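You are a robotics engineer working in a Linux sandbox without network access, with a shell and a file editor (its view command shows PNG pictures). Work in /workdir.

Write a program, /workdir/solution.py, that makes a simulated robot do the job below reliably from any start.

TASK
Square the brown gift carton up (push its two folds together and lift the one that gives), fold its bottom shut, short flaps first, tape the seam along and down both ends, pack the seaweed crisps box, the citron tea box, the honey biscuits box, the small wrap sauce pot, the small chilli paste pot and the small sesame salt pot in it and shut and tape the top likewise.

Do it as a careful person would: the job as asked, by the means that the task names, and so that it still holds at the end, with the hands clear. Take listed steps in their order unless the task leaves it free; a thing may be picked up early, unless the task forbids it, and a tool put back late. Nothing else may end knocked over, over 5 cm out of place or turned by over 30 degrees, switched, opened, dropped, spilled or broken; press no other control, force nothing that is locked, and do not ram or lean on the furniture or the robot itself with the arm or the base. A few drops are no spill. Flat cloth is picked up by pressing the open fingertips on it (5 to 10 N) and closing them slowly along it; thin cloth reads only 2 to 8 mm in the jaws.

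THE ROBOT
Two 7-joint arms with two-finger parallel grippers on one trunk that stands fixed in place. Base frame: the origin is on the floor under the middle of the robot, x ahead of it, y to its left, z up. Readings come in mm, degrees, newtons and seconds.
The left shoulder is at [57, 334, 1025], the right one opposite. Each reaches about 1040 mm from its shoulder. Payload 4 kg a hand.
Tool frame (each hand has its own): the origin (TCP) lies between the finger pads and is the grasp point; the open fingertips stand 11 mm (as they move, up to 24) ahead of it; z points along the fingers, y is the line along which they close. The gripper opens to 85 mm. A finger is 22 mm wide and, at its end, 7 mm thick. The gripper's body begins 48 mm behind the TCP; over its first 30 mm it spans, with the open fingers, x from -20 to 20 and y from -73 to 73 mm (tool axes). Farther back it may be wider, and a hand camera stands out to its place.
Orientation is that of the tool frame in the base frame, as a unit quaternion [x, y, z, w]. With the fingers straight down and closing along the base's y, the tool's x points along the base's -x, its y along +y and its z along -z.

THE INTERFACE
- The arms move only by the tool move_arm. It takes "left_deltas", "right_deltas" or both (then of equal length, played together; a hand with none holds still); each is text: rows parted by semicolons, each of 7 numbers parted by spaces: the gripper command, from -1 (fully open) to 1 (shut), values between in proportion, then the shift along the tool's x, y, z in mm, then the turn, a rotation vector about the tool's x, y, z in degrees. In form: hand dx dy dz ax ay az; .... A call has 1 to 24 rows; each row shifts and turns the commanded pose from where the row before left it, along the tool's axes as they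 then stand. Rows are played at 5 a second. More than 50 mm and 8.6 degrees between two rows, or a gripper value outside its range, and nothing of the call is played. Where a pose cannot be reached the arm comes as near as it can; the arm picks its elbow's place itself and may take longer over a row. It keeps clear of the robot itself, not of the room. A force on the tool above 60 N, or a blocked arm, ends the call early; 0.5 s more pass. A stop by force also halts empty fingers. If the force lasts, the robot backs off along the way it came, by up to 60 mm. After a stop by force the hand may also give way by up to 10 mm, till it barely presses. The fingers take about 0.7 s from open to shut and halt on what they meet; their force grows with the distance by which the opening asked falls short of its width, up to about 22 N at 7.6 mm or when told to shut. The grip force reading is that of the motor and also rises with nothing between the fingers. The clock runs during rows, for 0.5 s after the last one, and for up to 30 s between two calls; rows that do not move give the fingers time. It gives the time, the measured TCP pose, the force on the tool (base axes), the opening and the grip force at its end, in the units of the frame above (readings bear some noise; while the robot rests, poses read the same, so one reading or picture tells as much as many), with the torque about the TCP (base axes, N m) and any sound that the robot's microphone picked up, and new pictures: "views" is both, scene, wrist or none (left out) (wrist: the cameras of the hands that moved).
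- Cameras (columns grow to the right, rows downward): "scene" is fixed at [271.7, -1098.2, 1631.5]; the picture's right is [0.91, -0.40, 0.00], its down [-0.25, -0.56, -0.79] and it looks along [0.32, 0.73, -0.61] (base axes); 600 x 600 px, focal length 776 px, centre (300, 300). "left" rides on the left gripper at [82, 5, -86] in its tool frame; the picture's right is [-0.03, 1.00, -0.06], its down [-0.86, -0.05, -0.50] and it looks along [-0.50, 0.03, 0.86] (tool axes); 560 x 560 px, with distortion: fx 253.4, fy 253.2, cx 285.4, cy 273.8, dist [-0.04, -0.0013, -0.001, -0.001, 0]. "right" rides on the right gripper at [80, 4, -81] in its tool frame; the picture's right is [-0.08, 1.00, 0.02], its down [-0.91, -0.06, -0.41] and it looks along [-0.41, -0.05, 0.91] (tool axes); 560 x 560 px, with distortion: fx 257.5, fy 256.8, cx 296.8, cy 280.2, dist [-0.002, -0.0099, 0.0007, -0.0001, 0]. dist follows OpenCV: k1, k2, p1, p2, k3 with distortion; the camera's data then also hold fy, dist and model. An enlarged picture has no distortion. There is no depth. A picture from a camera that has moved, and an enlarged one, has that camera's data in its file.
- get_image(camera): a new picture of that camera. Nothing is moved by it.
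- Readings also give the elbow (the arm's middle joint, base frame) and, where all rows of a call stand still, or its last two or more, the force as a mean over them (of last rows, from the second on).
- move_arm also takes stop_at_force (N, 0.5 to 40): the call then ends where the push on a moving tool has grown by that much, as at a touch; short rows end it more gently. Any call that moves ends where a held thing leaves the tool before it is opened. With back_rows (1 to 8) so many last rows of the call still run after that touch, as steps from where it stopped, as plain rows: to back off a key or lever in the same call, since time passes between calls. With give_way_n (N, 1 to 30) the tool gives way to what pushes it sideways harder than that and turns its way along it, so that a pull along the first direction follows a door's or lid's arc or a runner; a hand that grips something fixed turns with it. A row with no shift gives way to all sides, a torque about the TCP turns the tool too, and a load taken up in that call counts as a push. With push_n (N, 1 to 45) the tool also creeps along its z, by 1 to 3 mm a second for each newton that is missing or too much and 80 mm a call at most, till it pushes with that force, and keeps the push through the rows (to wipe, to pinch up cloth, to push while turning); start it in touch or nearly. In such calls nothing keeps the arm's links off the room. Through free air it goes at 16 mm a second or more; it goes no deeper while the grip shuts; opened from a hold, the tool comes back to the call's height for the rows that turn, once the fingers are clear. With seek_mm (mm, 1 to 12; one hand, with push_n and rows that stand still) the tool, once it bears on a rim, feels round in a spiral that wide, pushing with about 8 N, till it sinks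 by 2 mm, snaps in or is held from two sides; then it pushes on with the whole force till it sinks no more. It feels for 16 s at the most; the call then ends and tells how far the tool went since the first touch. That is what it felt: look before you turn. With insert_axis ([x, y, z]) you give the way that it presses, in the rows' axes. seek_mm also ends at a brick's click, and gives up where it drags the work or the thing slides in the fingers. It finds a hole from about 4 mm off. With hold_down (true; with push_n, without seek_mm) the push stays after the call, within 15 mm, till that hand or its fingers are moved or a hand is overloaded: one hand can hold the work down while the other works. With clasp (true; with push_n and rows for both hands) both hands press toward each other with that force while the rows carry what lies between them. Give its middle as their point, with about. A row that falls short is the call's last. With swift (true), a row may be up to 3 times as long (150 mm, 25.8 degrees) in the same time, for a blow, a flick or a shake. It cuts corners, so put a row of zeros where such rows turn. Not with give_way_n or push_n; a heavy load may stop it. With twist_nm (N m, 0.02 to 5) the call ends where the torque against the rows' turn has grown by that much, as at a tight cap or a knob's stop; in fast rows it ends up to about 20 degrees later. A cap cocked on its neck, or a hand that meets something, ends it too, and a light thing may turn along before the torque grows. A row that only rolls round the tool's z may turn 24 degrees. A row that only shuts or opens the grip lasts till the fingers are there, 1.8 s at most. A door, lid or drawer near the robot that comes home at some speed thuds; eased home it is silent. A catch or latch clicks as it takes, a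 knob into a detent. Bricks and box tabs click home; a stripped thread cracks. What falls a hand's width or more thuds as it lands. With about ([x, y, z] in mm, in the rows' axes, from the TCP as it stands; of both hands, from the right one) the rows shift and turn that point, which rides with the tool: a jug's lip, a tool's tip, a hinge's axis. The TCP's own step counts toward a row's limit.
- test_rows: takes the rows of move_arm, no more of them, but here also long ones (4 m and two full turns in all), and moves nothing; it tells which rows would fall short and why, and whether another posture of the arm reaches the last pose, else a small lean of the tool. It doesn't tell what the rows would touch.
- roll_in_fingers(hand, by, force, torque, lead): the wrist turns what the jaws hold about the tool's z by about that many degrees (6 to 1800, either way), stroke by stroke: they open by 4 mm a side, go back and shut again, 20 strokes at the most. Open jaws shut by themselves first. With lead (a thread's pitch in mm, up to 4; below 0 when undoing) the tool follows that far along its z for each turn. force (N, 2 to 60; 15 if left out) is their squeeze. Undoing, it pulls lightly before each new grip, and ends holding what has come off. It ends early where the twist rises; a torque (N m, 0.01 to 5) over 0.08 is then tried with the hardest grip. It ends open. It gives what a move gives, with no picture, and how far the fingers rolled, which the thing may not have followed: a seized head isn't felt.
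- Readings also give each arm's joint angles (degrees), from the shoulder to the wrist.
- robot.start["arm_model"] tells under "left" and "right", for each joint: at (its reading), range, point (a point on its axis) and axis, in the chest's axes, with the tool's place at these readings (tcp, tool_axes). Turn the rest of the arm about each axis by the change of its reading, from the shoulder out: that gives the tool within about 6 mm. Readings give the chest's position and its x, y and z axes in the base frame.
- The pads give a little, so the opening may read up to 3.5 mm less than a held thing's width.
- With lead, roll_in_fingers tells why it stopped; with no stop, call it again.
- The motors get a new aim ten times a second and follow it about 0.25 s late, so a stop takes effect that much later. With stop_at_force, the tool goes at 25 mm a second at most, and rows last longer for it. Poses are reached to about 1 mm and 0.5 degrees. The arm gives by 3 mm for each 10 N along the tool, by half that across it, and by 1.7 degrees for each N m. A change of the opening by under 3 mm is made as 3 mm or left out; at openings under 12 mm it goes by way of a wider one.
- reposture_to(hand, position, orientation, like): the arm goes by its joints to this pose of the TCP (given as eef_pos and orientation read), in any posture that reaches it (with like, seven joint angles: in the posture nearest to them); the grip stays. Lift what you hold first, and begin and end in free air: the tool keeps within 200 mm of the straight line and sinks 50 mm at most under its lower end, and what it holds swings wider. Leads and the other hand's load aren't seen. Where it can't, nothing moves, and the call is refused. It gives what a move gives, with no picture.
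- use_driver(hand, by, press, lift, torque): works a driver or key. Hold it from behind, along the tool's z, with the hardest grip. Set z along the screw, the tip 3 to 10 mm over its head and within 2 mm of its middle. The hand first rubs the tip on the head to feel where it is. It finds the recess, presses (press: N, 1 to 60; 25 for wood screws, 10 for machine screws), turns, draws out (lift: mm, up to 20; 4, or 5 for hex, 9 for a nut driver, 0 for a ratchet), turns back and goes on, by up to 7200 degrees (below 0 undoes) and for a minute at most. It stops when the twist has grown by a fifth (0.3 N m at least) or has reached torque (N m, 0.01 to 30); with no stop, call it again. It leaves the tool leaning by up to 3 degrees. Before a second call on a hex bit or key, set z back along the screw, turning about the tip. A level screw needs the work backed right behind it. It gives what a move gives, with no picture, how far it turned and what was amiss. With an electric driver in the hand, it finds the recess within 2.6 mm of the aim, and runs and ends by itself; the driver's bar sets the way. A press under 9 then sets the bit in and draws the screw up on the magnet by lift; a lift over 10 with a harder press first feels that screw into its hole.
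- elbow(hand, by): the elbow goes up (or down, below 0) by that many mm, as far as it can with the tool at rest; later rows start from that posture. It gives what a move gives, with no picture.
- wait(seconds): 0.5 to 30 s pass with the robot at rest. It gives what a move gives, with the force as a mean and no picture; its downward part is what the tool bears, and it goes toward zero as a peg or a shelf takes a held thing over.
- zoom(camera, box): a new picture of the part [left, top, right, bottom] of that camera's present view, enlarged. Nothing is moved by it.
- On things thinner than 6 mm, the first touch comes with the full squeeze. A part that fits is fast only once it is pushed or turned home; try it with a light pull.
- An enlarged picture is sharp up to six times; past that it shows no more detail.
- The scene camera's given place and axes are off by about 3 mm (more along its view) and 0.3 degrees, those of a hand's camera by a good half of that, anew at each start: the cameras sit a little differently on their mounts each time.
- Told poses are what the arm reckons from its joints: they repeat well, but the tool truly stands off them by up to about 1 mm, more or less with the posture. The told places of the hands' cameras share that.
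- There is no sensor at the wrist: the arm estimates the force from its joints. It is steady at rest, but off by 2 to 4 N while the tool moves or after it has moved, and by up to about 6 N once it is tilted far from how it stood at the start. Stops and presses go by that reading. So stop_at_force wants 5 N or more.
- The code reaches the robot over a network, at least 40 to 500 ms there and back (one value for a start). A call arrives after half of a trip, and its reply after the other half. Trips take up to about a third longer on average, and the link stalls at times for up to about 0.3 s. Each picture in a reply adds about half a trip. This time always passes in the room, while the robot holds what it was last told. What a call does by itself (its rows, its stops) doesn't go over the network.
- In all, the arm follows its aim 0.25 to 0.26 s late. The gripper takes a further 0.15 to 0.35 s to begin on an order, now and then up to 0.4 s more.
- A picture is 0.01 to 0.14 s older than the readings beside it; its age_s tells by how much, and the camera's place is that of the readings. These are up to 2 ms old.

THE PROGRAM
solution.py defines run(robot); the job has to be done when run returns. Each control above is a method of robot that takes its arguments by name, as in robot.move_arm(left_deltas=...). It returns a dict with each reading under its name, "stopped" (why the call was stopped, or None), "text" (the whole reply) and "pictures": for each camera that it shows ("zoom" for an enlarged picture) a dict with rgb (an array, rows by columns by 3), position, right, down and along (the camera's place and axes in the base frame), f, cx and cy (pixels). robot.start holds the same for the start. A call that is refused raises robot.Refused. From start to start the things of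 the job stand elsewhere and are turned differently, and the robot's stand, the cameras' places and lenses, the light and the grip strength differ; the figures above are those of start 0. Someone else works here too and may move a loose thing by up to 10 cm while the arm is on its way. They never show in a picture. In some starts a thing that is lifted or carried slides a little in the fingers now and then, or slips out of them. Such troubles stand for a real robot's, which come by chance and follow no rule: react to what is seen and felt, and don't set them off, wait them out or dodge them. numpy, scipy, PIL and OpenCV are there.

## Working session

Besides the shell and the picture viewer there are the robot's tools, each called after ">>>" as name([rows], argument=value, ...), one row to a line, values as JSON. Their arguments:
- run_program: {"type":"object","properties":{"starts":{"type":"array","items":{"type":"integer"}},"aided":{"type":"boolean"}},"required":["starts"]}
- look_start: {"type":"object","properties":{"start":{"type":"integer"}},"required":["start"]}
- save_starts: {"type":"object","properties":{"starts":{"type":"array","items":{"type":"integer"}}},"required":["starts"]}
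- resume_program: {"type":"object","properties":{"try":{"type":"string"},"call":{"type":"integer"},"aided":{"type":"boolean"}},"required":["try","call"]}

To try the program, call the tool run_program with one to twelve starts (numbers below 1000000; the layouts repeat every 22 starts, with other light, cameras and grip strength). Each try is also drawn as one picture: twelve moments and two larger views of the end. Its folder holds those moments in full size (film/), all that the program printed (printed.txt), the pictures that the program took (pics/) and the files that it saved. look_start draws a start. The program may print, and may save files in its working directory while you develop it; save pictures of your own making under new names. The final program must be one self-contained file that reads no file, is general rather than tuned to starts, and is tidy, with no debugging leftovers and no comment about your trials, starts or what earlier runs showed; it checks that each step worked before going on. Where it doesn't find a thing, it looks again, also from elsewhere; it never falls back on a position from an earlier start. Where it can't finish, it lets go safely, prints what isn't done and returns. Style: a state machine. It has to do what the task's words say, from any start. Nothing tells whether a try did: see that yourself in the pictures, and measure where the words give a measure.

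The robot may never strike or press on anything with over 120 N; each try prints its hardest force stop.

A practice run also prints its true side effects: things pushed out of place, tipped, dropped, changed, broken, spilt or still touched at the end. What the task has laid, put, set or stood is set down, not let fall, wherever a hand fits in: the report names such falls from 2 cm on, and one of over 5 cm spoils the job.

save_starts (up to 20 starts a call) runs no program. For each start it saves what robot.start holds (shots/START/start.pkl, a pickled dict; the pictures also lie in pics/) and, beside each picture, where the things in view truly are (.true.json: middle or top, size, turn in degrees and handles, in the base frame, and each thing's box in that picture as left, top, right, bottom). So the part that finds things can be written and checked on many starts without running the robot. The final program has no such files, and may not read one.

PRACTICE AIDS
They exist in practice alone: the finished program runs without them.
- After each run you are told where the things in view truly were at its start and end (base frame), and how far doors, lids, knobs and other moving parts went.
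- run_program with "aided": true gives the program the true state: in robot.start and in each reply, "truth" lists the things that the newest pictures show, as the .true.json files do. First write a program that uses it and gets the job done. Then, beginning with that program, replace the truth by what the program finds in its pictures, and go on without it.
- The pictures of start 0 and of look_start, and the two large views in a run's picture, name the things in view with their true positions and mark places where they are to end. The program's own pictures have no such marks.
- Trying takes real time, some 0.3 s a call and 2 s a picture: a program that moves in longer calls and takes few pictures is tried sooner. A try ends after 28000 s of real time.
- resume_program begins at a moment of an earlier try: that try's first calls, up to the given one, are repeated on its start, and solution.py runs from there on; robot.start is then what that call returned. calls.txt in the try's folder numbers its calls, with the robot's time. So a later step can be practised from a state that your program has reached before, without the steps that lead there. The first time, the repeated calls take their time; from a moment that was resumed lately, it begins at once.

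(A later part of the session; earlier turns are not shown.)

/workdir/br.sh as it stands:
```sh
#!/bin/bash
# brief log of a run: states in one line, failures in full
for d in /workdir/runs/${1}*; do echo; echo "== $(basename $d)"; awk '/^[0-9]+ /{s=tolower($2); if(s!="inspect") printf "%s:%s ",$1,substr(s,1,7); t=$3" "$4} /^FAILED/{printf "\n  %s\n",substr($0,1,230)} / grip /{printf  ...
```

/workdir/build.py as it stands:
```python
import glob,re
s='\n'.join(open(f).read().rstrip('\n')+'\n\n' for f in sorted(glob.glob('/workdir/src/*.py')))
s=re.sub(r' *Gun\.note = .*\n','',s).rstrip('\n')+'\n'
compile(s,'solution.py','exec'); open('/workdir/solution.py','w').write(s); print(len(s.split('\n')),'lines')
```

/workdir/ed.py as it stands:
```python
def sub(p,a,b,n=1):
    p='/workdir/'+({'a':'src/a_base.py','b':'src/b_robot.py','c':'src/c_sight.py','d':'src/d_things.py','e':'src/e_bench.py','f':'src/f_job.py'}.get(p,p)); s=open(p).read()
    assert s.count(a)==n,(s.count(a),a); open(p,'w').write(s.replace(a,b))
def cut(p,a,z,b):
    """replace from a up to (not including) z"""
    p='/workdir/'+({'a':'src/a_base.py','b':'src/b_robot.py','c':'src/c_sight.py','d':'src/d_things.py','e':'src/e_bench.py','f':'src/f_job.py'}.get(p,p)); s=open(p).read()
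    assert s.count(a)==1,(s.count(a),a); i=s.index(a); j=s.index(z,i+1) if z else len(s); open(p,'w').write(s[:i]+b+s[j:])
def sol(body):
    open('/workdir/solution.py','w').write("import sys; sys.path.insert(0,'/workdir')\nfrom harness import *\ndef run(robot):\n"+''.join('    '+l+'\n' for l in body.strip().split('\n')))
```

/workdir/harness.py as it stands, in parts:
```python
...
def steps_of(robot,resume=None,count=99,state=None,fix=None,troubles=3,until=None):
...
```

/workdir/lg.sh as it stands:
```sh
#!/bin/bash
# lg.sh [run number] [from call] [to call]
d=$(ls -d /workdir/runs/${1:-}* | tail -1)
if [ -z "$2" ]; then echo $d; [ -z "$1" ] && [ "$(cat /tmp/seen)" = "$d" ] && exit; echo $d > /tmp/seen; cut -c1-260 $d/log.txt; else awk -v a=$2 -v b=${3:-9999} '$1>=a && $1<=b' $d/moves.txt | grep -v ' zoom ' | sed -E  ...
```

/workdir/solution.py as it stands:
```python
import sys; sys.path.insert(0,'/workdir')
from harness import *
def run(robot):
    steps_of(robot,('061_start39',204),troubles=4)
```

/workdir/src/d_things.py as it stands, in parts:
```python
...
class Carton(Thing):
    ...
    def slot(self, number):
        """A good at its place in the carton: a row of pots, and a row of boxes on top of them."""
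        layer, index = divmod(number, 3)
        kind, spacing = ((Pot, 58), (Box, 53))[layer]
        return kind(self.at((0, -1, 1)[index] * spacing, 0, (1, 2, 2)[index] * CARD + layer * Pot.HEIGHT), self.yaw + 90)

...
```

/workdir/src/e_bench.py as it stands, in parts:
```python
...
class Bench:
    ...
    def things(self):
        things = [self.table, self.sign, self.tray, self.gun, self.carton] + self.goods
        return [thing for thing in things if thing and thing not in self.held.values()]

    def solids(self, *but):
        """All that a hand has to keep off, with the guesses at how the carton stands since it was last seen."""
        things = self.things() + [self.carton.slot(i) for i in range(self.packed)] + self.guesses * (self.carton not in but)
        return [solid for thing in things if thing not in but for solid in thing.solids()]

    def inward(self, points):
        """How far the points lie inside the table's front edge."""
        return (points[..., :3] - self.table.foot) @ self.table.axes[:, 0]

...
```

```bash
cd /workdir && cat > e1.py <<'EOF'
from ed import *
cut('e',"""        \"\"\"All that a hand has to keep off""","    def inward","""        \"\"\"All that a hand has to keep off; with the carton go its contents and the guesses at how it now stands.\"\"\"
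        more = [] if self.carton in but else [self.carton.slot(i) for i in range(self.packed)] + self.guesses
        return [solid for thing in self.things() + more if thing not in but for solid in thing.solids()]

""")
sol("steps_of(robot,troubles=8)")
EOF
python3 e1.py; ./lg.sh 062 413 540 | grep -E "wait|take|pick_up" | awk '{print $1,$2,$3,$NF}' | sed 's/pick_up://' | tr '\n' ';' | cut -c1-3000
```

```text
414 repo 641 w80.0/0.0;415 repo 641 w80.0/0.0;416 move 641 w85.0/0.0;417 repo 641 w85.0/0.0;418 repo 641 w85.0/0.0;419 repo 641 w85.0/0.1;421 move 643 w85.0/0.1;422 move 644 w76.0/0.1;423 move 644 w72.0/0.2;424 wait 644 pick_up:644;425 wait 644 pick_up:644;426 wait 644 pick_up:644;427 move 644 w76.0/0.1;428 move 644 w72.0/1.7;429 wait 644 pick_up:644;430 wait 644 pick_up:644;431 wait 644 pick_up:644;432 move 646 w72.0/1.6;433 wait 647 pick_up:647;434 wait 647 pick_up:647;435 wait 647 pick_up:647;446 move 641 w58.9/0.1;447 repo 641 w58.9/0.1;448 repo 641 w58.9/0.0;450 move 643 w58.9/0.0;451 move 644 w49.6/0.0;452 move 644 w46.1/0.2;453 wait 644 pick_up:644;454 wait 644 pick_up:644;455 wait 644 pick_up:644;456 move 644 w49.9/0.0;457 move 644 w45.6/1.1;458 wait 644 pick_up:644;459 wait 644 pick_up:644;460 wait 644 pick_up:644;461 move 646 w45.6/1.4;462 wait 647 pick_up:647;463 wait 647 pick_up:647;464 wait 647 pick_up:647;473 repo 641 w53.6/0.0;474 repo 641 w53.6/0.0;475 move 641 w84.8/0.0;476 repo 641 w84.8/0.1;477 repo 641 w84.8/0.0;479 move 643 w84.8/0.1;480 move 644 w76.0/0.1;481 move 644 w72.0/0.7;482 wait 644 pick_up:644;483 wait 644 pick_up:644;484 wait 644 pick_up:644;485 move 644 w76.0/0.0;486 move 644 w72.0/0.0;487 wait 644 pick_up:644;488 wait 644 pick_up:644;489 wait 644 pick_up:644;490 move 644 w76.0/0.0;491 move 644 w71.5/0.9;492 wait 644 pick_up:644;493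 wait 644 pick_up:644;494 wait 644 pick_up:644;495 move 646 w71.5/0.8;496 wait 647 pick_up:647;497 wait 647 pick_up:647;498 wait 647 pick_up:647;508 move 641 w85.0/0.0;509 repo 641 w85.0/0.1;510 repo 641 w85.0/0.1;512 move 643 w85.0/0.1;513 move 644 w76.5/0.2;514 move 644 w72.0/1.1;515 wait 644 pick_up:644;516 wait 644 pick_up:644;517 wait 644 pick_up:644;518 move 646 w71.5/1.5;519 wait 647 pick_up:647;520 wait 647 pick_up:647;521 wait 647 pick_up:647;
```

```bash
cd /workdir && python3 build.py
```

```text
1908 lines
```

>>> run_program(starts=[22])

```text
start 22: the program ran to its end; ended at 1286 s after 543 calls; force stops 0; side effects: none; picture: runs/063_start22/film.png
truly, at the start (base frame, mm): brown gift carton middle [706.0, -230.0, 738.0], turned -92.0 degrees; seaweed crisps box middle [714.0, 94.0, 758.0], turned -153.0 degrees; brown gift carton inside top [667.0, -229.0, 820.0], turned -92.0 degrees; citron tea box middle [692.0, 20.0, 758.0], turned 162.0 degrees; honey biscuits box middle [742.0, 186.0, 758.0], turned 159.0 degrees; small wrap sauce pot middle [634.0, 134.0, 758.0], turned 110.0 degrees; small chilli paste pot middle [665.0, 199.0, 758.0], turned 37.0 degrees; small sesame salt pot middle [613.0, 52.0, 758.0], turned 158.0 degrees; brown gift carton left bottom flap middle [625.0, -202.0, 745.0], turned to 0.0 degrees (shut 90.0, open 0.0); brown gift carton front bottom flap middle [620.0, -227.0, 738.0], turned to 0.0 degrees (shut 90.0, open 0.0); brown gift carton back bottom flap middle [614.0, -387.0, 748.0], turned to 0.0 degrees (shut 90.0, open 0.0); brown gift carton left wall middle [707.0, -205.0, 745.0], turned to 2.0 degrees (shut 90.0, open 0.0); goods tray middle [682.0, 112.0, 742.0],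 turned 169.0 degrees; brown gift carton right bottom flap middle [617.0, -412.0, 741.0], turned to -0.0 degrees (shut 90.0, open 0.0); brown gift carton back wall middle [701.0, -390.0, 748.0], turned to 178.0 degrees (shut 90.0, open 0.0); brown gift carton right wall middle [700.0, -415.0, 741.0], turned to 2.0 degrees (shut 90.0, open 0.0)
truly, at the end (base frame, mm): brown gift carton middle [747.0, -237.0, 784.0], turned -92.0 degrees; seaweed crisps box middle [669.0, -182.0, 797.0], turned 173.0 degrees; brown gift carton inside top [665.0, -233.0, 744.0], turned -92.0 degrees; citron tea box middle [668.0, -238.0, 795.0], turned -1.0 degrees; honey biscuits box middle [667.0, -286.0, 797.0], turned -1.0 degrees; small wrap sauce pot middle [670.0, -179.0, 761.0], turned 157.0 degrees; small chilli paste pot middle [667.0, -290.0, 761.0], turned -80.0 degrees; small sesame salt pot middle [668.0, -234.0, 760.0], turned 112.0 degrees; brown gift carton right top flap middle [661.0, -302.0, 825.0], turned to 90.0 degrees (shut 90.0, open 0.0); brown gift carton right wall middle [660.0, -343.0, 784.0], turned to 88.0 degrees (shut 90.0, open 0.0); brown gift carton back top flap middle [624.0, -237.0, 829.0], turned to 90.3 degrees (shut 90.0, open 0.0); brown gift carton back wall middle [583.0, -235.0, 784.0], turned to 92.0 degrees (shut 90.0, open 0.0)
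truly, parts that move: brown gift carton left bottom flap turns from 90 (shut) to 0 (open) degrees: 0 at the start, 0 to 92.2 on the way, 89.7 at the end; brown gift carton front bottom flap turns from 90 (shut) to 0 (open) degrees: 0 at the start, -1.4 to 90.3 on the way, 90 at the end; brown gift carton back bottom flap turns from 90 (shut) to 0 (open) degrees: 0 at the start, 0 to 90.3 on the way, 90 at the end; brown gift carton left wall turns from 90 (shut) to 0 (open) degrees: 2 at the start, 2 to 91 on the way, 88 at the end; brown gift carton right bottom flap turns from 90 (shut) to 0 (open) degrees: -0 at the start, -0 to 91.9 on the way, 89.7 at the end; brown gift carton back wall turns from 90 (shut) to 0 (open) degrees: 178 at the start, 45 to 178 on the way, 92 at the end; brown gift carton right wall turns from 90 (shut) to 0 (open) degrees: 2 at the start, 2 to 135 on the way, 88 at the end; brown gift carton back top flap turns from 90 (shut) to 0 (open) degrees: 0 at the start, -0.1 to 90.3 on the way, 90.3 at the end
The carton is packed, shut and taped.
```

```bash
cd /workdir && cat runs/063*/printed.txt; python3 -c "
from ed import *
sol('steps_of(robot,troubles=8)')"
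```

```text
The carton is packed, shut and taped.
```

View /workdir/runs/063_start22/film.png

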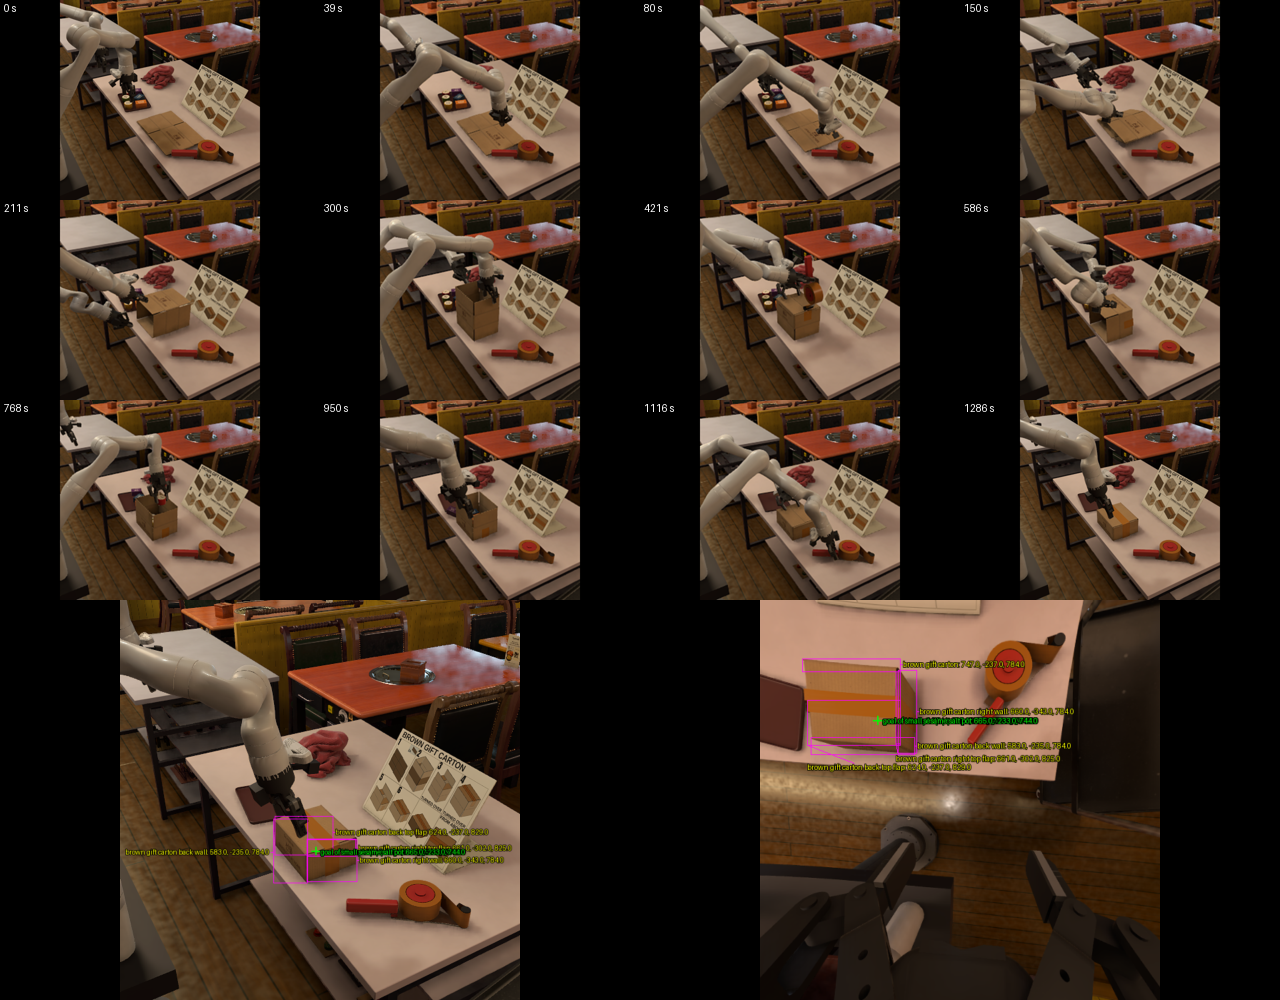

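>>> run_program(starts=[26,27,28,30,31,34,36,40], aided=true)

```text
start 26: the program ran to its end; ended at 1235 s after 560 calls; force stops 0; side effects: none; picture: runs/064_start26/film.png
truly, at the start (base frame, mm): brown gift carton middle [707.0, -177.0, 739.0], turned -115.0 degrees; seaweed crisps box middle [648.0, 124.0, 759.0], turned 72.0 degrees; brown gift carton inside top [671.0, -160.0, 821.0], turned -115.0 degrees; citron tea box middle [826.0, 124.0, 759.0], turned 170.0 degrees; honey biscuits box middle [735.0, 111.0, 759.0], turned 77.0 degrees; small wrap sauce pot middle [718.0, 37.0, 759.0], turned -138.0 degrees; small chilli paste pot middle [793.0, 10.0, 759.0], turned 89.0 degrees; small sesame salt pot middle [651.0, 42.0, 759.0], turned 96.0 degrees; brown gift carton back bottom flap middle [561.0, -285.0, 749.0], turned to 0.0 degrees (shut 90.0, open 0.0); brown gift carton right bottom flap middle [554.0, -310.0, 742.0], turned to -0.0 degrees (shut 90.0, open 0.0); brown gift carton back wall middle [639.0, -322.0, 749.0], turned to 178.0 degrees (shut 90.0, open 0.0); brown gift carton front bottom flap middle [628.0, -140.0, 739.0], turned to 0.0 degrees (shut 90.0, open 0.0); brown gift carton right wall middle [628.0, -345.0, 742.0], turned to 2.0 degrees (shut 90.0, open 0.0); brown gift carton left bottom flap middle [643.0, -119.0, 746.0], turned to 0.0 degrees (shut 90.0, open 0.0); brown gift carton left wall middle [717.0, -154.0, 746.0], turned to 2.0 degrees (shut 90.0, open 0.0); brown gift carton back top flap middle [717.0, -358.0, 749.0], turned to 0.0 degrees (shut 90.0, open 0.0)
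truly, at the end (base frame, mm): brown gift carton middle [752.0, -221.0, 785.0], turned -92.0 degrees; seaweed crisps box middle [669.0, -275.0, 798.0], turned -2.0 degrees; brown gift carton inside top [671.0, -218.0, 745.0], turned -92.0 degrees; citron tea box middle [672.0, -173.0, 798.0], turned -5.0 degrees; honey biscuits box middle [672.0, -223.0, 795.0], turned 178.0 degrees; small wrap sauce pot middle [673.0, -165.0, 762.0], turned -104.0 degrees; small chilli paste pot middle [672.0, -221.0, 759.0], turned 40.0 degrees; small sesame salt pot middle [670.0, -278.0, 762.0], turned -50.0 degrees; brown gift carton right top flap middle [667.0, -287.0, 826.0], turned to 90.0 degrees (shut 90.0, open 0.0); brown gift carton right wall middle [667.0, -328.0, 785.0], turned to 88.0 degrees (shut 90.0, open 0.0); brown gift carton back top flap middle [629.0, -223.0, 830.0], turned to 90.3 degrees (shut 90.0, open 0.0); red tape gun middle [716.0, -517.0, 766.0], turned 2.0 degrees
truly, parts that move: brown gift carton back bottom flap turns from 90 (shut) to 0 (open) degrees: 0 at the start, 0 to 90.3 on the way, 90 at the end; brown gift carton right bottom flap turns from 90 (shut) to 0 (open) degrees: -0 at the start, -0 to 91.9 on the way, 89.7 at the end; brown gift carton back wall turns from 90 (shut) to 0 (open) degrees: 178 at the start, 45 to 178 on the way, 92 at the end; brown gift carton front bottom flap turns from 90 (shut) to 0 (open) degrees: 0 at the start, 0 to 90.3 on the way, 90 at the end; brown gift carton right wall turns from 90 (shut) to 0 (open) degrees: 2 at the start, 2 to 135 on the way, 88 at the end; brown gift carton left bottom flap turns from 90 (shut) to 0 (open) degrees: 0 at the start, 0 to 91.9 on the way, 89.7 at the end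; brown gift carton left wall turns from 90 (shut) to 0 (open) degrees: 2 at the start, 2 to 90.7 on the way, 88 at the end; brown gift carton back top flap turns from 90 (shut) to 0 (open) degrees: 0 at the start, -0.2 to 90.3 on the way, 90.3 at the end

start 27: the program ran to its end; ended at 855 s after 323 calls; force stops 0; side effects: none; picture: runs/064_start27/film.png
truly, at the start (base frame, mm): brown gift carton middle [667.0, -29.0, 733.0], turned -75.0 degrees; seaweed crisps box middle [733.0, 252.0, 753.0], turned -114.0 degrees; brown gift carton inside top [629.0, -39.0, 814.0], turned -75.0 degrees; citron tea box middle [689.0, 304.0, 753.0], turned -125.0 degrees; honey biscuits box middle [629.0, 355.0, 753.0], turned -125.0 degrees; small wrap sauce pot middle [563.0, 309.0, 753.0], turned 130.0 degrees; small chilli paste pot middle [667.0, 198.0, 753.0], turned 165.0 degrees; small sesame salt pot middle [613.0, 255.0, 753.0], turned 48.0 degrees; brown gift carton left bottom flap middle [581.0, -26.0, 739.0], turned to 0.0 degrees (shut 90.0, open 0.0); brown gift carton front bottom flap middle [584.0, -51.0, 733.0], turned to 0.0 degrees (shut 90.0, open 0.0); brown gift carton left wall middle [661.0, -5.0, 739.0], turned to 2.0 degrees (shut 90.0, open 0.0); brown gift carton back bottom flap middle [625.0, -206.0, 742.0], turned to 0.0 degrees (shut 90.0, open 0.0); goods tray middle [657.0, 274.0, 737.0], turned -137.0 degrees; brown gift carton back wall middle [708.0, -184.0, 742.0], turned to 178.0 degrees (shut 90.0, open 0.0); brown gift carton left top flap middle [741.0, 16.0, 739.0], turned to 0.0 degrees (shut 90.0, open 0.0); brown gift carton front top flap middle [751.0, -7.0, 733.0], turned to 0.0 degrees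 (shut 90.0, open 0.0)
truly, at the end (base frame, mm): brown gift carton middle [670.0, -152.0, 896.0], turned -85.0 degrees; seaweed crisps box middle [733.0, 252.0, 753.0], turned -114.0 degrees; citron tea box middle [689.0, 304.0, 753.0], turned -125.0 degrees; honey biscuits box middle [629.0, 355.0, 753.0], turned -125.0 degrees; small wrap sauce pot middle [563.0, 309.0, 753.0], turned 130.0 degrees; small chilli paste pot middle [667.0, 198.0, 753.0], turned 165.0 degrees; small sesame salt pot middle [613.0, 255.0, 753.0], turned 48.0 degrees; brown gift carton front top flap middle [584.0, -160.0, 896.0], turned to 0.3 degrees (shut 90.0, open 0.0); brown gift carton right top flap middle [597.0, -269.0, 815.0], turned to 0.0 degrees (shut 90.0, open 0.0); brown gift carton left top flap middle [578.0, -56.0, 814.0], turned to -0.0 degrees (shut 90.0, open 0.0); brown gift carton left wall middle [660.0, -49.0, 814.0], turned to 87.6 degrees (shut 90.0, open 0.0); brown gift carton right wall middle [680.0, -262.0, 814.0], turned to 87.6 degrees (shut 90.0, open 0.0); brown gift carton front bottom flap middle [715.0, -148.0, 856.0], turned to 90.2 degrees (shut 90.0, open 0.0); brown gift carton right bottom flap middle [717.0, -218.0, 813.0], turned to 90.0 degrees (shut 90.0, open 0.0); brown gift carton back top flap middle [584.0, -166.0, 733.0], turned to 0.4 degrees (shut 90.0, open 0.0); brown gift carton back wall middle [670.0, -159.0, 733.0], turned to 92.4 degrees (shut 90.0, open 0.0)
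truly, parts that move: brown gift carton left bottom flap turns from 90 (shut) to 0 (open) degrees: 0 at the start, 0 to 91.5 on the way, 90 at the end; brown gift carton front bottom flap turns from 90 (shut) to 0 (open) degrees: 0 at the start, 0 to 90.3 on the way, 90.2 at the end; brown gift carton left wall turns from 90 (shut) to 0 (open) degrees: 2 at the start, 2 to 90.8 on the way, 87.6 at the end; brown gift carton back bottom flap turns from 90 (shut) to 0 (open) degrees: 0 at the start, 0 to 90.3 on the way, 90.2 at the end; brown gift carton back wall turns from 90 (shut) to 0 (open) degrees: 178 at the start, 45 to 178 on the way, 92.4 at the end; brown gift carton left top flap turns from 90 (shut) to 0 (open) degrees: 0 at the start, 0 to 0 on the way, -0 at the end; brown gift carton front top flap turns from 90 (shut) to 0 (open) degrees: 0 at the start, -0.3 to 0.6 on the way, 0.3 at the end; brown gift carton right bottom flap turns from 90 (shut) to 0 (open) degrees: -0 at the start, -0 to 91.4 on the way, 90 at the end
The tape does not cover the seam and both ends; taping again.

start 28: the program ran to its end; ended at 1143 s after 523 calls; force stops 0; side effects: none; picture: runs/064_start28/film.png
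truly, at the start (base frame, mm): brown gift carton middle [652.0, -208.0, 746.0], turned -114.0 degrees; seaweed crisps box middle [686.0, 15.0, 767.0], turned 169.0 degrees; brown gift carton inside top [616.0, -192.0, 828.0], turned -114.0 degrees; citron tea box middle [705.0, 95.0, 767.0], turned 72.0 degrees; honey biscuits box middle [715.0, 174.0, 767.0], turned 158.0 degrees; small wrap sauce pot middle [633.0, 105.0, 767.0], turned -6.0 degrees; small chilli paste pot middle [620.0, 214.0, 767.0], turned -63.0 degrees; small sesame salt pot middle [609.0, 29.0, 767.0], turned 37.0 degrees; brown gift carton back bottom flap middle [509.0, -319.0, 756.0], turned to 0.0 degrees (shut 90.0, open 0.0); brown gift carton right bottom flap middle [502.0, -344.0, 749.0], turned to -0.0 degrees (shut 90.0, open 0.0); brown gift carton front bottom flap middle [573.0, -173.0, 746.0], turned to 0.0 degrees (shut 90.0, open 0.0); brown gift carton left bottom flap middle [587.0, -152.0, 753.0], turned to 0.0 degrees (shut 90.0, open 0.0); brown gift carton back wall middle [587.0, -354.0, 756.0], turned to 178.0 degrees (shut 90.0, open 0.0); brown gift carton right wall middle [577.0, -377.0, 749.0], turned to 2.0 degrees (shut 90.0, open 0.0); goods tray middle [665.0, 112.0, 751.0], turned 171.0 degrees; brown gift carton left wall middle [662.0, -185.0, 753.0], turned to 2.0 degrees (shut 90.0, open 0.0)
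truly, at the end (base frame, mm): brown gift carton middle [738.0, -243.0, 792.0], turned -92.0 degrees; seaweed crisps box middle [656.0, -242.0, 804.0], turned -1.0 degrees; brown gift carton inside top [657.0, -241.0, 752.0], turned -92.0 degrees; citron tea box middle [656.0, -194.0, 806.0], turned -2.0 degrees; honey biscuits box middle [655.0, -294.0, 806.0], turned -2.0 degrees; small wrap sauce pot middle [658.0, -185.0, 770.0], turned 97.0 degrees; small chilli paste pot middle [655.0, -306.0, 770.0], turned -169.0 degrees; small sesame salt pot middle [658.0, -241.0, 768.0], turned -38.0 degrees; red tape gun middle [589.0, -569.0, 774.0], turned 8.0 degrees; brown gift carton right top flap middle [653.0, -310.0, 834.0], turned to 90.0 degrees (shut 90.0, open 0.0); brown gift carton right wall middle [653.0, -350.0, 792.0], turned to 88.0 degrees (shut 90.0, open 0.0); brown gift carton back top flap middle [615.0, -245.0, 838.0], turned to 90.3 degrees (shut 90.0, open 0.0); brown gift carton back wall middle [575.0, -244.0, 792.0], turned to 92.0 degrees (shut 90.0, open 0.0)
truly, parts that move: brown gift carton back bottom flap turns from 90 (shut) to 0 (open) degrees: 0 at the start, 0 to 90.3 on the way, 90 at the end; brown gift carton right bottom flap turns from 90 (shut) to 0 (open) degrees: -0 at the start, -0 to 90.8 on the way, 89.7 at the end; brown gift carton front bottom flap turns from 90 (shut) to 0 (open) degrees: 0 at the start, 0 to 90.3 on the way, 90 at the end; brown gift carton left bottom flap turns from 90 (shut) to 0 (open) degrees: 0 at the start, 0 to 91.7 on the way, 89.7 at the end; brown gift carton back wall turns from 90 (shut) to 0 (open) degrees: 178 at the start, 45 to 178 on the way, 92 at the end; brown gift carton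 right wall turns from 90 (shut) to 0 (open) degrees: 2 at the start, 2 to 135 on the way, 88 at the end; brown gift carton left wall turns from 90 (shut) to 0 (open) degrees: 2 at the start, 2 to 90.2 on the way, 88 at the end; brown gift carton right top flap turns from 90 (shut) to 0 (open) degrees: -0 at the start, -0 to 91.2 on the way, 90 at the end

start 30: the program ran to its end; ended at 1246 s after 529 calls; force stops 0; side effects: none; picture: runs/064_start30/film.png
truly, at the start (base frame, mm): brown gift carton middle [687.0, -163.0, 737.0], turned -72.0 degrees; seaweed crisps box middle [600.0, 79.0, 757.0], turned -58.0 degrees; brown gift carton inside top [649.0, -175.0, 819.0], turned -72.0 degrees; citron tea box middle [760.0, 137.0, 757.0], turned 104.0 degrees; honey biscuits box middle [676.0, 100.0, 757.0], turned -23.0 degrees; small wrap sauce pot middle [716.0, 214.0, 757.0], turned -25.0 degrees; small chilli paste pot middle [566.0, 147.0, 757.0], turned 158.0 degrees; small sesame salt pot middle [649.0, 175.0, 757.0], turned 66.0 degrees; goods tray middle [672.0, 141.0, 741.0], turned 113.0 degrees; brown gift carton left bottom flap middle [601.0, -164.0, 744.0], turned to 0.0 degrees (shut 90.0, open 0.0); brown gift carton front bottom flap middle [605.0, -189.0, 737.0], turned to 0.0 degrees (shut 90.0, open 0.0); brown gift carton left wall middle [679.0, -139.0, 744.0], turned to 2.0 degrees (shut 90.0, open 0.0); brown gift carton back bottom flap middle [654.0, -341.0, 747.0], turned to 0.0 degrees (shut 90.0, open 0.0); brown gift carton left top flap middle [757.0, -113.0, 744.0], turned to 0.0 degrees (shut 90.0, open 0.0)
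truly, at the end (base frame, mm): brown gift carton middle [747.0, -210.0, 783.0], turned -91.0 degrees; seaweed crisps box middle [662.0, -210.0, 795.0], turned 179.0 degrees; brown gift carton inside top [665.0, -208.0, 743.0], turned -91.0 degrees; citron tea box middle [661.0, -261.0, 797.0], turned -2.0 degrees; honey biscuits box middle [662.0, -157.0, 797.0], turned -2.0 degrees; small wrap sauce pot middle [661.0, -268.0, 761.0], turned -142.0 degrees; small chilli paste pot middle [666.0, -209.0, 759.0], turned -79.0 degrees; small sesame salt pot middle [664.0, -150.0, 761.0], turned 96.0 degrees; brown gift carton right top flap middle [663.0, -277.0, 825.0], turned to 90.0 degrees (shut 90.0, open 0.0); brown gift carton right wall middle [663.0, -318.0, 783.0], turned to 87.9 degrees (shut 90.0, open 0.0); brown gift carton back top flap middle [624.0, -213.0, 828.0], turned to 90.3 degrees (shut 90.0, open 0.0)
truly, parts that move: brown gift carton left bottom flap turns from 90 (shut) to 0 (open) degrees: 0 at the start, 0 to 92.2 on the way, 89.7 at the end; brown gift carton front bottom flap turns from 90 (shut) to 0 (open) degrees: 0 at the start, -0.1 to 90.3 on the way, 90 at the end; brown gift carton left wall turns from 90 (shut) to 0 (open) degrees: 2 at the start, 2 to 91.2 on the way, 87.9 at the end; brown gift carton back bottom flap turns from 90 (shut) to 0 (open) degrees: 0 at the start, 0 to 90.3 on the way, 90 at the end; brown gift carton left top flap turns from 90 (shut) to 0 (open) degrees: 0 at the start, 0 to 92.2 on the way, 90 at the end; brown gift carton back wall turns from 90 (shut) to 0 (open) degrees: 178 at the start, 45 to 178 on the way, 92.1 at the end; brown gift carton right bottom flap turns from 90 (shut) to 0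 (open) degrees: -0 at the start, -0 to 90.6 on the way, 89.7 at the end; brown gift carton back top flap turns from 90 (shut) to 0 (open) degrees: 0 at the start, -0.2 to 90.3 on the way, 90.3 at the end

start 31: the program ran to its end; ended at 1381 s after 515 calls; force stops 0; side effects: none; picture: runs/064_start31/film.png
truly, at the start (base frame, mm): brown gift carton middle [675.0, -173.0, 741.0], turned -97.0 degrees; seaweed crisps box middle [777.0, 211.0, 761.0], turned -18.0 degrees; brown gift carton inside top [636.0, -169.0, 822.0], turned -97.0 degrees; citron tea box middle [727.0, 53.0, 761.0], turned -28.0 degrees; honey biscuits box middle [749.0, 130.0, 761.0], turned -37.0 degrees; small wrap sauce pot middle [668.0, 153.0, 761.0], turned -44.0 degrees; small chilli paste pot middle [619.0, 62.0, 761.0], turned 106.0 degrees; small sesame salt pot middle [692.0, 221.0, 761.0], turned 54.0 degrees; goods tray middle [705.0, 133.0, 745.0], turned 162.0 degrees; brown gift carton left bottom flap middle [596.0, -139.0, 747.0], turned to 0.0 degrees (shut 90.0, open 0.0); brown gift carton front bottom flap middle [590.0, -163.0, 741.0], turned to 0.0 degrees (shut 90.0, open 0.0); brown gift carton left wall middle [678.0, -148.0, 747.0], turned to 2.0 degrees (shut 90.0, open 0.0); brown gift carton back bottom flap middle [570.0, -322.0, 750.0], turned to 0.0 degrees (shut 90.0, open 0.0); brown gift carton right bottom flap middle [571.0, -347.0, 744.0], turned to -0.0 degrees (shut 90.0, open 0.0); brown gift carton back wall middle [656.0, -332.0, 750.0], turned to 178.0 degrees (shut 90.0, open 0.0); brown gift carton left top flap middle [760.0, -158.0, 747.0], turned to 0.0 degrees (shut 90.0, open 0.0)
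truly, at the end (base frame, mm): brown gift carton middle [741.0, -223.0, 786.0], turned -91.0 degrees; seaweed crisps box middle [658.0, -276.0, 800.0], turned 179.0 degrees; brown gift carton inside top [659.0, -222.0, 747.0], turned -91.0 degrees; honey biscuits box middle [659.0, -172.0, 800.0], turned -1.0 degrees; small wrap sauce pot middle [660.0, -168.0, 764.0], turned 29.0 degrees; small chilli paste pot middle [660.0, -225.0, 760.0], turned -77.0 degrees; small sesame salt pot middle [659.0, -282.0, 764.0], turned -52.0 degrees; brown gift carton right top flap middle [657.0, -291.0, 828.0], turned to 90.0 degrees (shut 90.0, open 0.0); brown gift carton right wall middle [657.0, -331.0, 786.0], turned to 88.0 degrees (shut 90.0, open 0.0); red tape gun middle [693.0, -532.0, 768.0], turned -10.0 degrees; brown gift carton back top flap middle [618.0, -227.0, 832.0], turned to 90.3 degrees (shut 90.0, open 0.0); brown gift carton back wall middle [577.0, -226.0, 786.0], turned to 92.0 degrees (shut 90.0, open 0.0)
truly, parts that move: brown gift carton left bottom flap turns from 90 (shut) to 0 (open) degrees: 0 at the start, 0 to 92.6 on the way, 89.7 at the end; brown gift carton front bottom flap turns from 90 (shut) to 0 (open) degrees: 0 at the start, -0.4 to 90.3 on the way, 90 at the end; brown gift carton left wall turns from 90 (shut) to 0 (open) degrees: 2 at the start, 2 to 90.6 on the way, 88 at the end; brown gift carton back bottom flap turns from 90 (shut) to 0 (open) degrees: 0 at the start, 0 to 90.3 on the way, 90 at the end; brown gift carton right bottom flap turns from 90 (shut) to 0 (open) degrees: -0 at the start, -0 to 92.6 on the way, 89.7 at the end; brown gift carton back wall turns from 90 (shut) to 0 (open) degrees: 178 at the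 start, 45 to 178 on the way, 92 at the end; brown gift carton left top flap turns from 90 (shut) to 0 (open) degrees: 0 at the start, 0 to 93.4 on the way, 90 at the end; brown gift carton right wall turns from 90 (shut) to 0 (open) degrees: 2 at the start, 2 to 135 on the way, 88 at the end

start 34: the program ran to its end; ended at 1542 s after 653 calls; force stops 0; side effects: none; picture: runs/064_start34/film.png
truly, at the start (base frame, mm): brown gift carton middle [654.0, -175.0, 739.0], turned -71.0 degrees; seaweed crisps box middle [630.0, 192.0, 759.0], turned 29.0 degrees; brown gift carton inside top [617.0, -188.0, 820.0], turned -71.0 degrees; citron tea box middle [643.0, 108.0, 759.0], turned -21.0 degrees; honey biscuits box middle [646.0, 34.0, 759.0], turned -4.0 degrees; small wrap sauce pot middle [554.0, 78.0, 759.0], turned -7.0 degrees; small chilli paste pot middle [536.0, 157.0, 759.0], turned 1.0 degrees; small sesame salt pot middle [564.0, 9.0, 759.0], turned 171.0 degrees; brown gift carton left bottom flap middle [568.0, -179.0, 745.0], turned to 0.0 degrees (shut 90.0, open 0.0); brown gift carton front bottom flap middle [573.0, -204.0, 739.0], turned to 0.0 degrees (shut 90.0, open 0.0); brown gift carton back bottom flap middle [625.0, -355.0, 748.0], turned to 0.0 degrees (shut 90.0, open 0.0); brown gift carton left wall middle [646.0, -152.0, 745.0], turned to 2.0 degrees (shut 90.0, open 0.0); goods tray middle [600.0, 101.0, 743.0], turned -171.0 degrees; brown gift carton back wall middle [707.0, -326.0, 748.0], turned to 178.0 degrees (shut 90.0, open 0.0); brown gift carton left top flap middle [724.0, -125.0, 745.0], turned to 0.0 degrees (shut 90.0, open 0.0); brown gift carton front top flap middle [736.0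, -147.0, 739.0], turned to 0.0 degrees (shut 90.0, open 0.0)
truly, at the end (base frame, mm): brown gift carton middle [733.0, -245.0, 784.0], turned -91.0 degrees; seaweed crisps box middle [649.0, -294.0, 798.0], turned 0.0 degrees; brown gift carton inside top [652.0, -243.0, 745.0], turned -91.0 degrees; citron tea box middle [653.0, -192.0, 798.0], turned -2.0 degrees; honey biscuits box middle [653.0, -246.0, 794.0], turned -1.0 degrees; small wrap sauce pot middle [653.0, -190.0, 762.0], turned 95.0 degrees; small chilli paste pot middle [651.0, -305.0, 762.0], turned -102.0 degrees; small sesame salt pot middle [653.0, -246.0, 758.0], turned 166.0 degrees; brown gift carton right top flap middle [649.0, -312.0, 826.0], turned to 90.0 degrees (shut 90.0, open 0.0); brown gift carton right wall middle [649.0, -353.0, 784.0], turned to 88.1 degrees (shut 90.0, open 0.0); brown gift carton back top flap middle [610.0, -248.0, 830.0], turned to 90.3 degrees (shut 90.0, open 0.0); brown gift carton back wall middle [570.0, -247.0, 784.0], turned to 91.9 degrees (shut 90.0, open 0.0)
truly, parts that move: brown gift carton left bottom flap turns from 90 (shut) to 0 (open) degrees: 0 at the start, 0 to 91.8 on the way, 89.7 at the end; brown gift carton front bottom flap turns from 90 (shut) to 0 (open) degrees: 0 at the start, -1.1 to 90.3 on the way, 90 at the end; brown gift carton back bottom flap turns from 90 (shut) to 0 (open) degrees: 0 at the start, 0 to 90.3 on the way, 90 at the end; brown gift carton left wall turns from 90 (shut) to 0 (open) degrees: 2 at the start, 2 to 91.2 on the way, 88.1 at the end; brown gift carton back wall turns from 90 (shut) to 0 (open) degrees: 178 at the start, 45 to 178 on the way, 91.9 at the end; brown gift carton left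 top flap turns from 90 (shut) to 0 (open) degrees: 0 at the start, 0 to 92.2 on the way, 90 at the end; brown gift carton front top flap turns from 90 (shut) to 0 (open) degrees: 0 at the start, -0.7 to 90.3 on the way, 90.3 at the end; brown gift carton back top flap turns from 90 (shut) to 0 (open) degrees: 0 at the start, -0.1 to 90.3 on the way, 90.3 at the end

start 36: the program ran to its end; ended at 1288 s after 556 calls; force stops 0; side effects: none; picture: runs/064_start36/film.png
truly, at the start (base frame, mm): brown gift carton middle [681.0, -175.0, 733.0], turned -86.0 degrees; seaweed crisps box middle [611.0, 87.0, 753.0], turned -14.0 degrees; brown gift carton inside top [642.0, -177.0, 814.0], turned -86.0 degrees; citron tea box middle [665.0, 224.0, 753.0], turned -102.0 degrees; honey biscuits box middle [648.0, 145.0, 753.0], turned -5.0 degrees; small wrap sauce pot middle [729.0, 109.0, 753.0], turned 18.0 degrees; small chilli paste pot middle [746.0, 195.0, 753.0], turned 172.0 degrees; small sesame salt pot middle [692.0, 34.0, 753.0], turned -120.0 degrees; brown gift carton left bottom flap middle [597.0, -155.0, 739.0], turned to 0.0 degrees (shut 90.0, open 0.0); brown gift carton front bottom flap middle [595.0, -180.0, 733.0], turned to 0.0 degrees (shut 90.0, open 0.0); brown gift carton left wall middle [680.0, -150.0, 739.0], turned to 2.0 degrees (shut 90.0, open 0.0); goods tray middle [677.0, 141.0, 737.0], turned -22.0 degrees; brown gift carton back bottom flap middle [605.0, -340.0, 742.0], turned to 0.0 degrees (shut 90.0, open 0.0); brown gift carton right bottom flap middle [611.0, -365.0, 735.0], turned to -0.0 degrees (shut 90.0, open 0.0); brown gift carton back wall middle [692.0, -334.0, 742.0], turned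 to 178.0 degrees (shut 90.0, open 0.0); brown gift carton left top flap middle [762.0, -144.0, 739.0], turned to 0.0 degrees (shut 90.0, open 0.0)
truly, at the end (base frame, mm): brown gift carton middle [741.0, -221.0, 778.0], turned -92.0 degrees; seaweed crisps box middle [659.0, -218.0, 788.0], turned 179.0 degrees; citron tea box middle [658.0, -275.0, 792.0], turned -2.0 degrees; honey biscuits box middle [660.0, -170.0, 792.0], turned -2.0 degrees; small wrap sauce pot middle [661.0, -163.0, 756.0], turned 88.0 degrees; small chilli paste pot middle [657.0, -280.0, 756.0], turned -29.0 degrees; small sesame salt pot middle [661.0, -221.0, 752.0], turned 78.0 degrees; brown gift carton right top flap middle [656.0, -287.0, 820.0], turned to 90.0 degrees (shut 90.0, open 0.0); brown gift carton right wall middle [656.0, -328.0, 778.0], turned to 87.9 degrees (shut 90.0, open 0.0); brown gift carton back top flap middle [618.0, -223.0, 824.0], turned to 90.3 degrees (shut 90.0, open 0.0)
truly, parts that move: brown gift carton left bottom flap turns from 90 (shut) to 0 (open) degrees: 0 at the start, 0 to 92.8 on the way, 89.7 at the end; brown gift carton front bottom flap turns from 90 (shut) to 0 (open) degrees: 0 at the start, -0.1 to 90.3 on the way, 90 at the end; brown gift carton left wall turns from 90 (shut) to 0 (open) degrees: 2 at the start, 2 to 90.5 on the way, 87.9 at the end; brown gift carton back bottom flap turns from 90 (shut) to 0 (open) degrees: 0 at the start, 0 to 90.3 on the way, 90 at the end; brown gift carton right bottom flap turns from 90 (shut) to 0 (open) degrees: -0 at the start, -0 to 90.8 on the way, 89.7 at the end; brown gift carton back wall turns from 90 (shut) to 0 (open) degrees: 178 at the start, 45 to 178 on the way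, 92.1 at the end; brown gift carton left top flap turns from 90 (shut) to 0 (open) degrees: 0 at the start, 0 to 91.9 on the way, 90 at the end; brown gift carton right wall turns from 90 (shut) to 0 (open) degrees: 2 at the start, 2 to 135 on the way, 87.9 at the end

start 40: the program ran to its end; ended at 1213 s after 561 calls; force stops 0; side effects: none; picture: runs/064_start40/film.png
truly, at the start (base frame, mm): brown gift carton middle [707.0, -60.0, 739.0], turned -106.0 degrees; seaweed crisps box middle [736.0, 261.0, 759.0], turned 1.0 degrees; brown gift carton inside top [669.0, -49.0, 821.0], turned -106.0 degrees; citron tea box middle [760.0, 342.0, 759.0], turned 149.0 degrees; honey biscuits box middle [704.0, 197.0, 759.0], turned 10.0 degrees; small wrap sauce pot middle [641.0, 278.0, 759.0], turned 87.0 degrees; small chilli paste pot middle [626.0, 195.0, 759.0], turned 41.0 degrees; small sesame salt pot middle [674.0, 353.0, 759.0], turned 82.0 degrees; brown gift carton front bottom flap middle [624.0, -36.0, 739.0], turned to 0.0 degrees (shut 90.0, open 0.0); brown gift carton left bottom flap middle [635.0, -13.0, 746.0], turned to 0.0 degrees (shut 90.0, open 0.0); brown gift carton back bottom flap middle [580.0, -190.0, 749.0], turned to 0.0 degrees (shut 90.0, open 0.0); brown gift carton right bottom flap middle [577.0, -215.0, 742.0], turned to -0.0 degrees (shut 90.0, open 0.0); goods tray middle [694.0, 273.0, 743.0], turned 164.0 degrees; brown gift carton left wall middle [714.0, -36.0, 746.0], turned to 2.0 degrees (shut 90.0, open 0.0); brown gift carton back wall middle [663.0, -214.0, 749.0], turned to 178.0 degrees (shut 90.0, open 0.0); brown gift carton right wall middle [656.0, -238.0, 742.0], turned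 to 2.0 degrees (shut 90.0, open 0.0)
truly, at the end (base frame, mm): brown gift carton middle [730.0, -133.0, 785.0], turned -87.0 degrees; seaweed crisps box middle [646.0, -88.0, 799.0], turned -177.0 degrees; brown gift carton inside top [648.0, -138.0, 745.0], turned -87.0 degrees; citron tea box middle [653.0, -193.0, 799.0], turned 3.0 degrees; honey biscuits box middle [650.0, -141.0, 795.0], turned 4.0 degrees; small wrap sauce pot middle [646.0, -83.0, 763.0], turned 157.0 degrees; small chilli paste pot middle [650.0, -141.0, 759.0], turned -96.0 degrees; small sesame salt pot middle [653.0, -201.0, 763.0], turned -40.0 degrees
truly, parts that move: brown gift carton front bottom flap turns from 90 (shut) to 0 (open) degrees: 0 at the start, -1.3 to 90.3 on the way, 90 at the end; brown gift carton left bottom flap turns from 90 (shut) to 0 (open) degrees: 0 at the start, 0 to 91.8 on the way, 89.7 at the end; brown gift carton back bottom flap turns from 90 (shut) to 0 (open) degrees: 0 at the start, 0 to 90.3 on the way, 90 at the end; brown gift carton right bottom flap turns from 90 (shut) to 0 (open) degrees: -0 at the start, -0 to 91.3 on the way, 89.7 at the end; brown gift carton left wall turns from 90 (shut) to 0 (open) degrees: 2 at the start, 2 to 90.6 on the way, 88 at the end; brown gift carton back wall turns from 90 (shut) to 0 (open) degrees: 178 at the start, 45 to 178 on the way, 92 at the end; brown gift carton right wall turns from 90 (shut) to 0 (open) degrees: 2 at the start, 2 to 135 on the way, 88 at the end; brown gift carton right top flap turns from 90 (shut) to 0 (open) degrees: -0 at the start, -0 to 91.5 on the way, 90 at the end
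```

```bash
cd /workdir && ./br.sh 064
```

```text
== 064_start26
0:survey 12:make_ro 32:make_ro 32:open_up 59:square_ 86:roll_ov 107:fold_sh 118:fold_lo 144:take_gu 152:tape (0.3) 194:stow_gu 207:check_t 211:roll_ov 232:roll_ov 253:count_g 255:pack 270:pack 290:pack 309:pack 332:pack 351:pack 376:pack 400:pack 426:pack 456:fold_sh 467:fold_lo 491:take_gu 499:tape (0.9) 537:stow_gu 550:check_t 554:finish 556:end t=1235 real=1697

== 064_start27
0:survey 10:make_ro 10:open_up 36:square_ 62:roll_ov 83:fold_sh 94:fold_lo 121:take_gu 130:tape (0.6) 168:stow_gu 181:check_t 186:press_f 190:take_gu 198:tape (0.8) 239:stow_gu 252:check_t 256:roll_ov 277:roll_ov 
  FAILED 285 Trouble('the carton is not where it was') roll_over:247 carry:286 g:51 confirm:124
285:!roll_o 293:roll_ov 
  FAILED 300 Trouble('the carton is not where it was') roll_over:247 carry:286 g:51 confirm:124
300:!roll_o 308:roll_ov 
  FAILED 315 Trouble('the carton is not where it was') roll_over:247 carry:286 g:51 confirm:124
315:!roll_o 323:roll_ov 323:roll_ov t=855 real=1228

== 064_start28
0:survey 12:make_ro 12:open_up 39:square_ 65:roll_ov 85:fold_sh 96:fold_lo 122:take_gu 130:tape (3.4) 171:stow_gu 185:check_t 189:roll_ov 210:roll_ov 231:count_g 233:pack 254:pack 276:pack 297:pack 331:pack 351:pack 378:pack 418:fold_sh 429:fold_lo 454:take_gu 462:tape (3.0) 501:stow_gu 514:check_t 518:finish 521:end t=1143 real=1611

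== 064_start30
0:survey 11:make_ro 31:make_ro 50:make_ro 50:open_up 78:square_ 106:roll_ov 128:fold_sh 139:fold_lo 164:take_gu 173:tape (0.2) 211:stow_gu 224:check_t 228:roll_ov 249:roll_ov 270:count_g 272:pack 293:pack 312:pack 328:pack 348:pack 371:pack 394:pack 424:fold_sh 435:fold_lo 460:take_gu 468:tape (-0.7) 509:stow_gu 522:check_t 526:finish 529:end t=1246 real=1718

== 064_start31
0:survey 12:make_ro 12:open_up 40:square_ 71:roll_ov 93:fold_sh 104:fold_lo 130:take_gu 138:tape (-0.0) 179:stow_gu 192:check_t 196:roll_ov 218:roll_ov 239:count_g 241:pack 262:pack 282:pack 302:pack 330:pack 353:pack 373:pack 405:fold_sh 415:fold_lo 439:take_gu 447:tape (-0.2) 489:stow_gu 502:check_t 506:finish 508:end t=1380 real=1845

== 064_start34
0:survey 12:make_ro 32:make_ro 32:open_up 59:square_ 
  FAILED 67 Trouble('a pose was out of reach') square_up:214 reach:62 approach:293 travel:340 go:193 move:170 heed:180
67:!square 75:square_ 103:roll_ov 
  FAILED 112 Trouble('the carton is not where it was') roll_over:247 carry:286 g:51 confirm:124
112:!roll_o 121:roll_ov 143:fold_sh 154:fold_lo 179:take_gu 188:tape (28.5) 
  FAILED 192 Trouble('the tape gun has turned too far in the fingers') tape:443 sg:108 seen_grip:97
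192:!tape 203:fetch_g 215:press_f 221:take_gu 231:tape (-0.1) 273:stow_gu 286:check_t 290:roll_ov 311:roll_ov 333:count_g 335:pack 356:pack 378:pack 397:pack 420:pack 444:pack 463:pack 494:fold_sh 505:fold_lo 529:take_gu 537:tape [   538 tape:442 heard: thud] 
  FAILED 538 Trouble('the right hand has lost what it held') tape:442 reach:62 approach:293 travel:334 heed:184
538:!tape 540:fetch_g 
  FAILED 553 Trouble('stopped in row 12 (right hand): the arm was blocked; the commanded pose is now the measured one') fetch_gun:521 shift:196 go:193 move:170 heed:180
553:!fetch_ 560:fetch_g 570:press_f 576:take_gu 584:tape (0.6) 626:stow_gu 639:check_t 643:finish 645:end t=1542 real=2060

== 064_start36
0:survey 11:make_ro 31:make_ro 31:open_up 58:square_ 85:roll_ov 107:fold_sh 118:fold_lo 145:take_gu 154:tape (0.6) 198:stow_gu 210:check_t 214:roll_ov 235:roll_ov 256:count_g 258:pack 278:pack 299:pack 323:pack 344:pack 367:pack 390:pack 411:pack 444:fold_sh 454:fold_lo 479:take_gu 488:tape (3.2) 528:stow_gu 542:check_t 546:finish 549:end t=1288 real=1801

== 064_start40
0:survey 11:make_ro 11:open_up 38:square_ 63:roll_ov 84:fold_sh 95:fold_lo 120:take_gu 129:tape (-0.2) 169:stow_gu 183:check_t 187:roll_ov 208:roll_ov 229:count_g 231:pack 251:pack 270:pack 286:pack 306:pack 335:pack 369:pack 399:pack 423:pack 454:fold_sh 466:fold_lo 491:take_gu 499:tape (0.6) 539:stow_gu 554:check_t 558:finish 561:end t=1213 real=1741
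```

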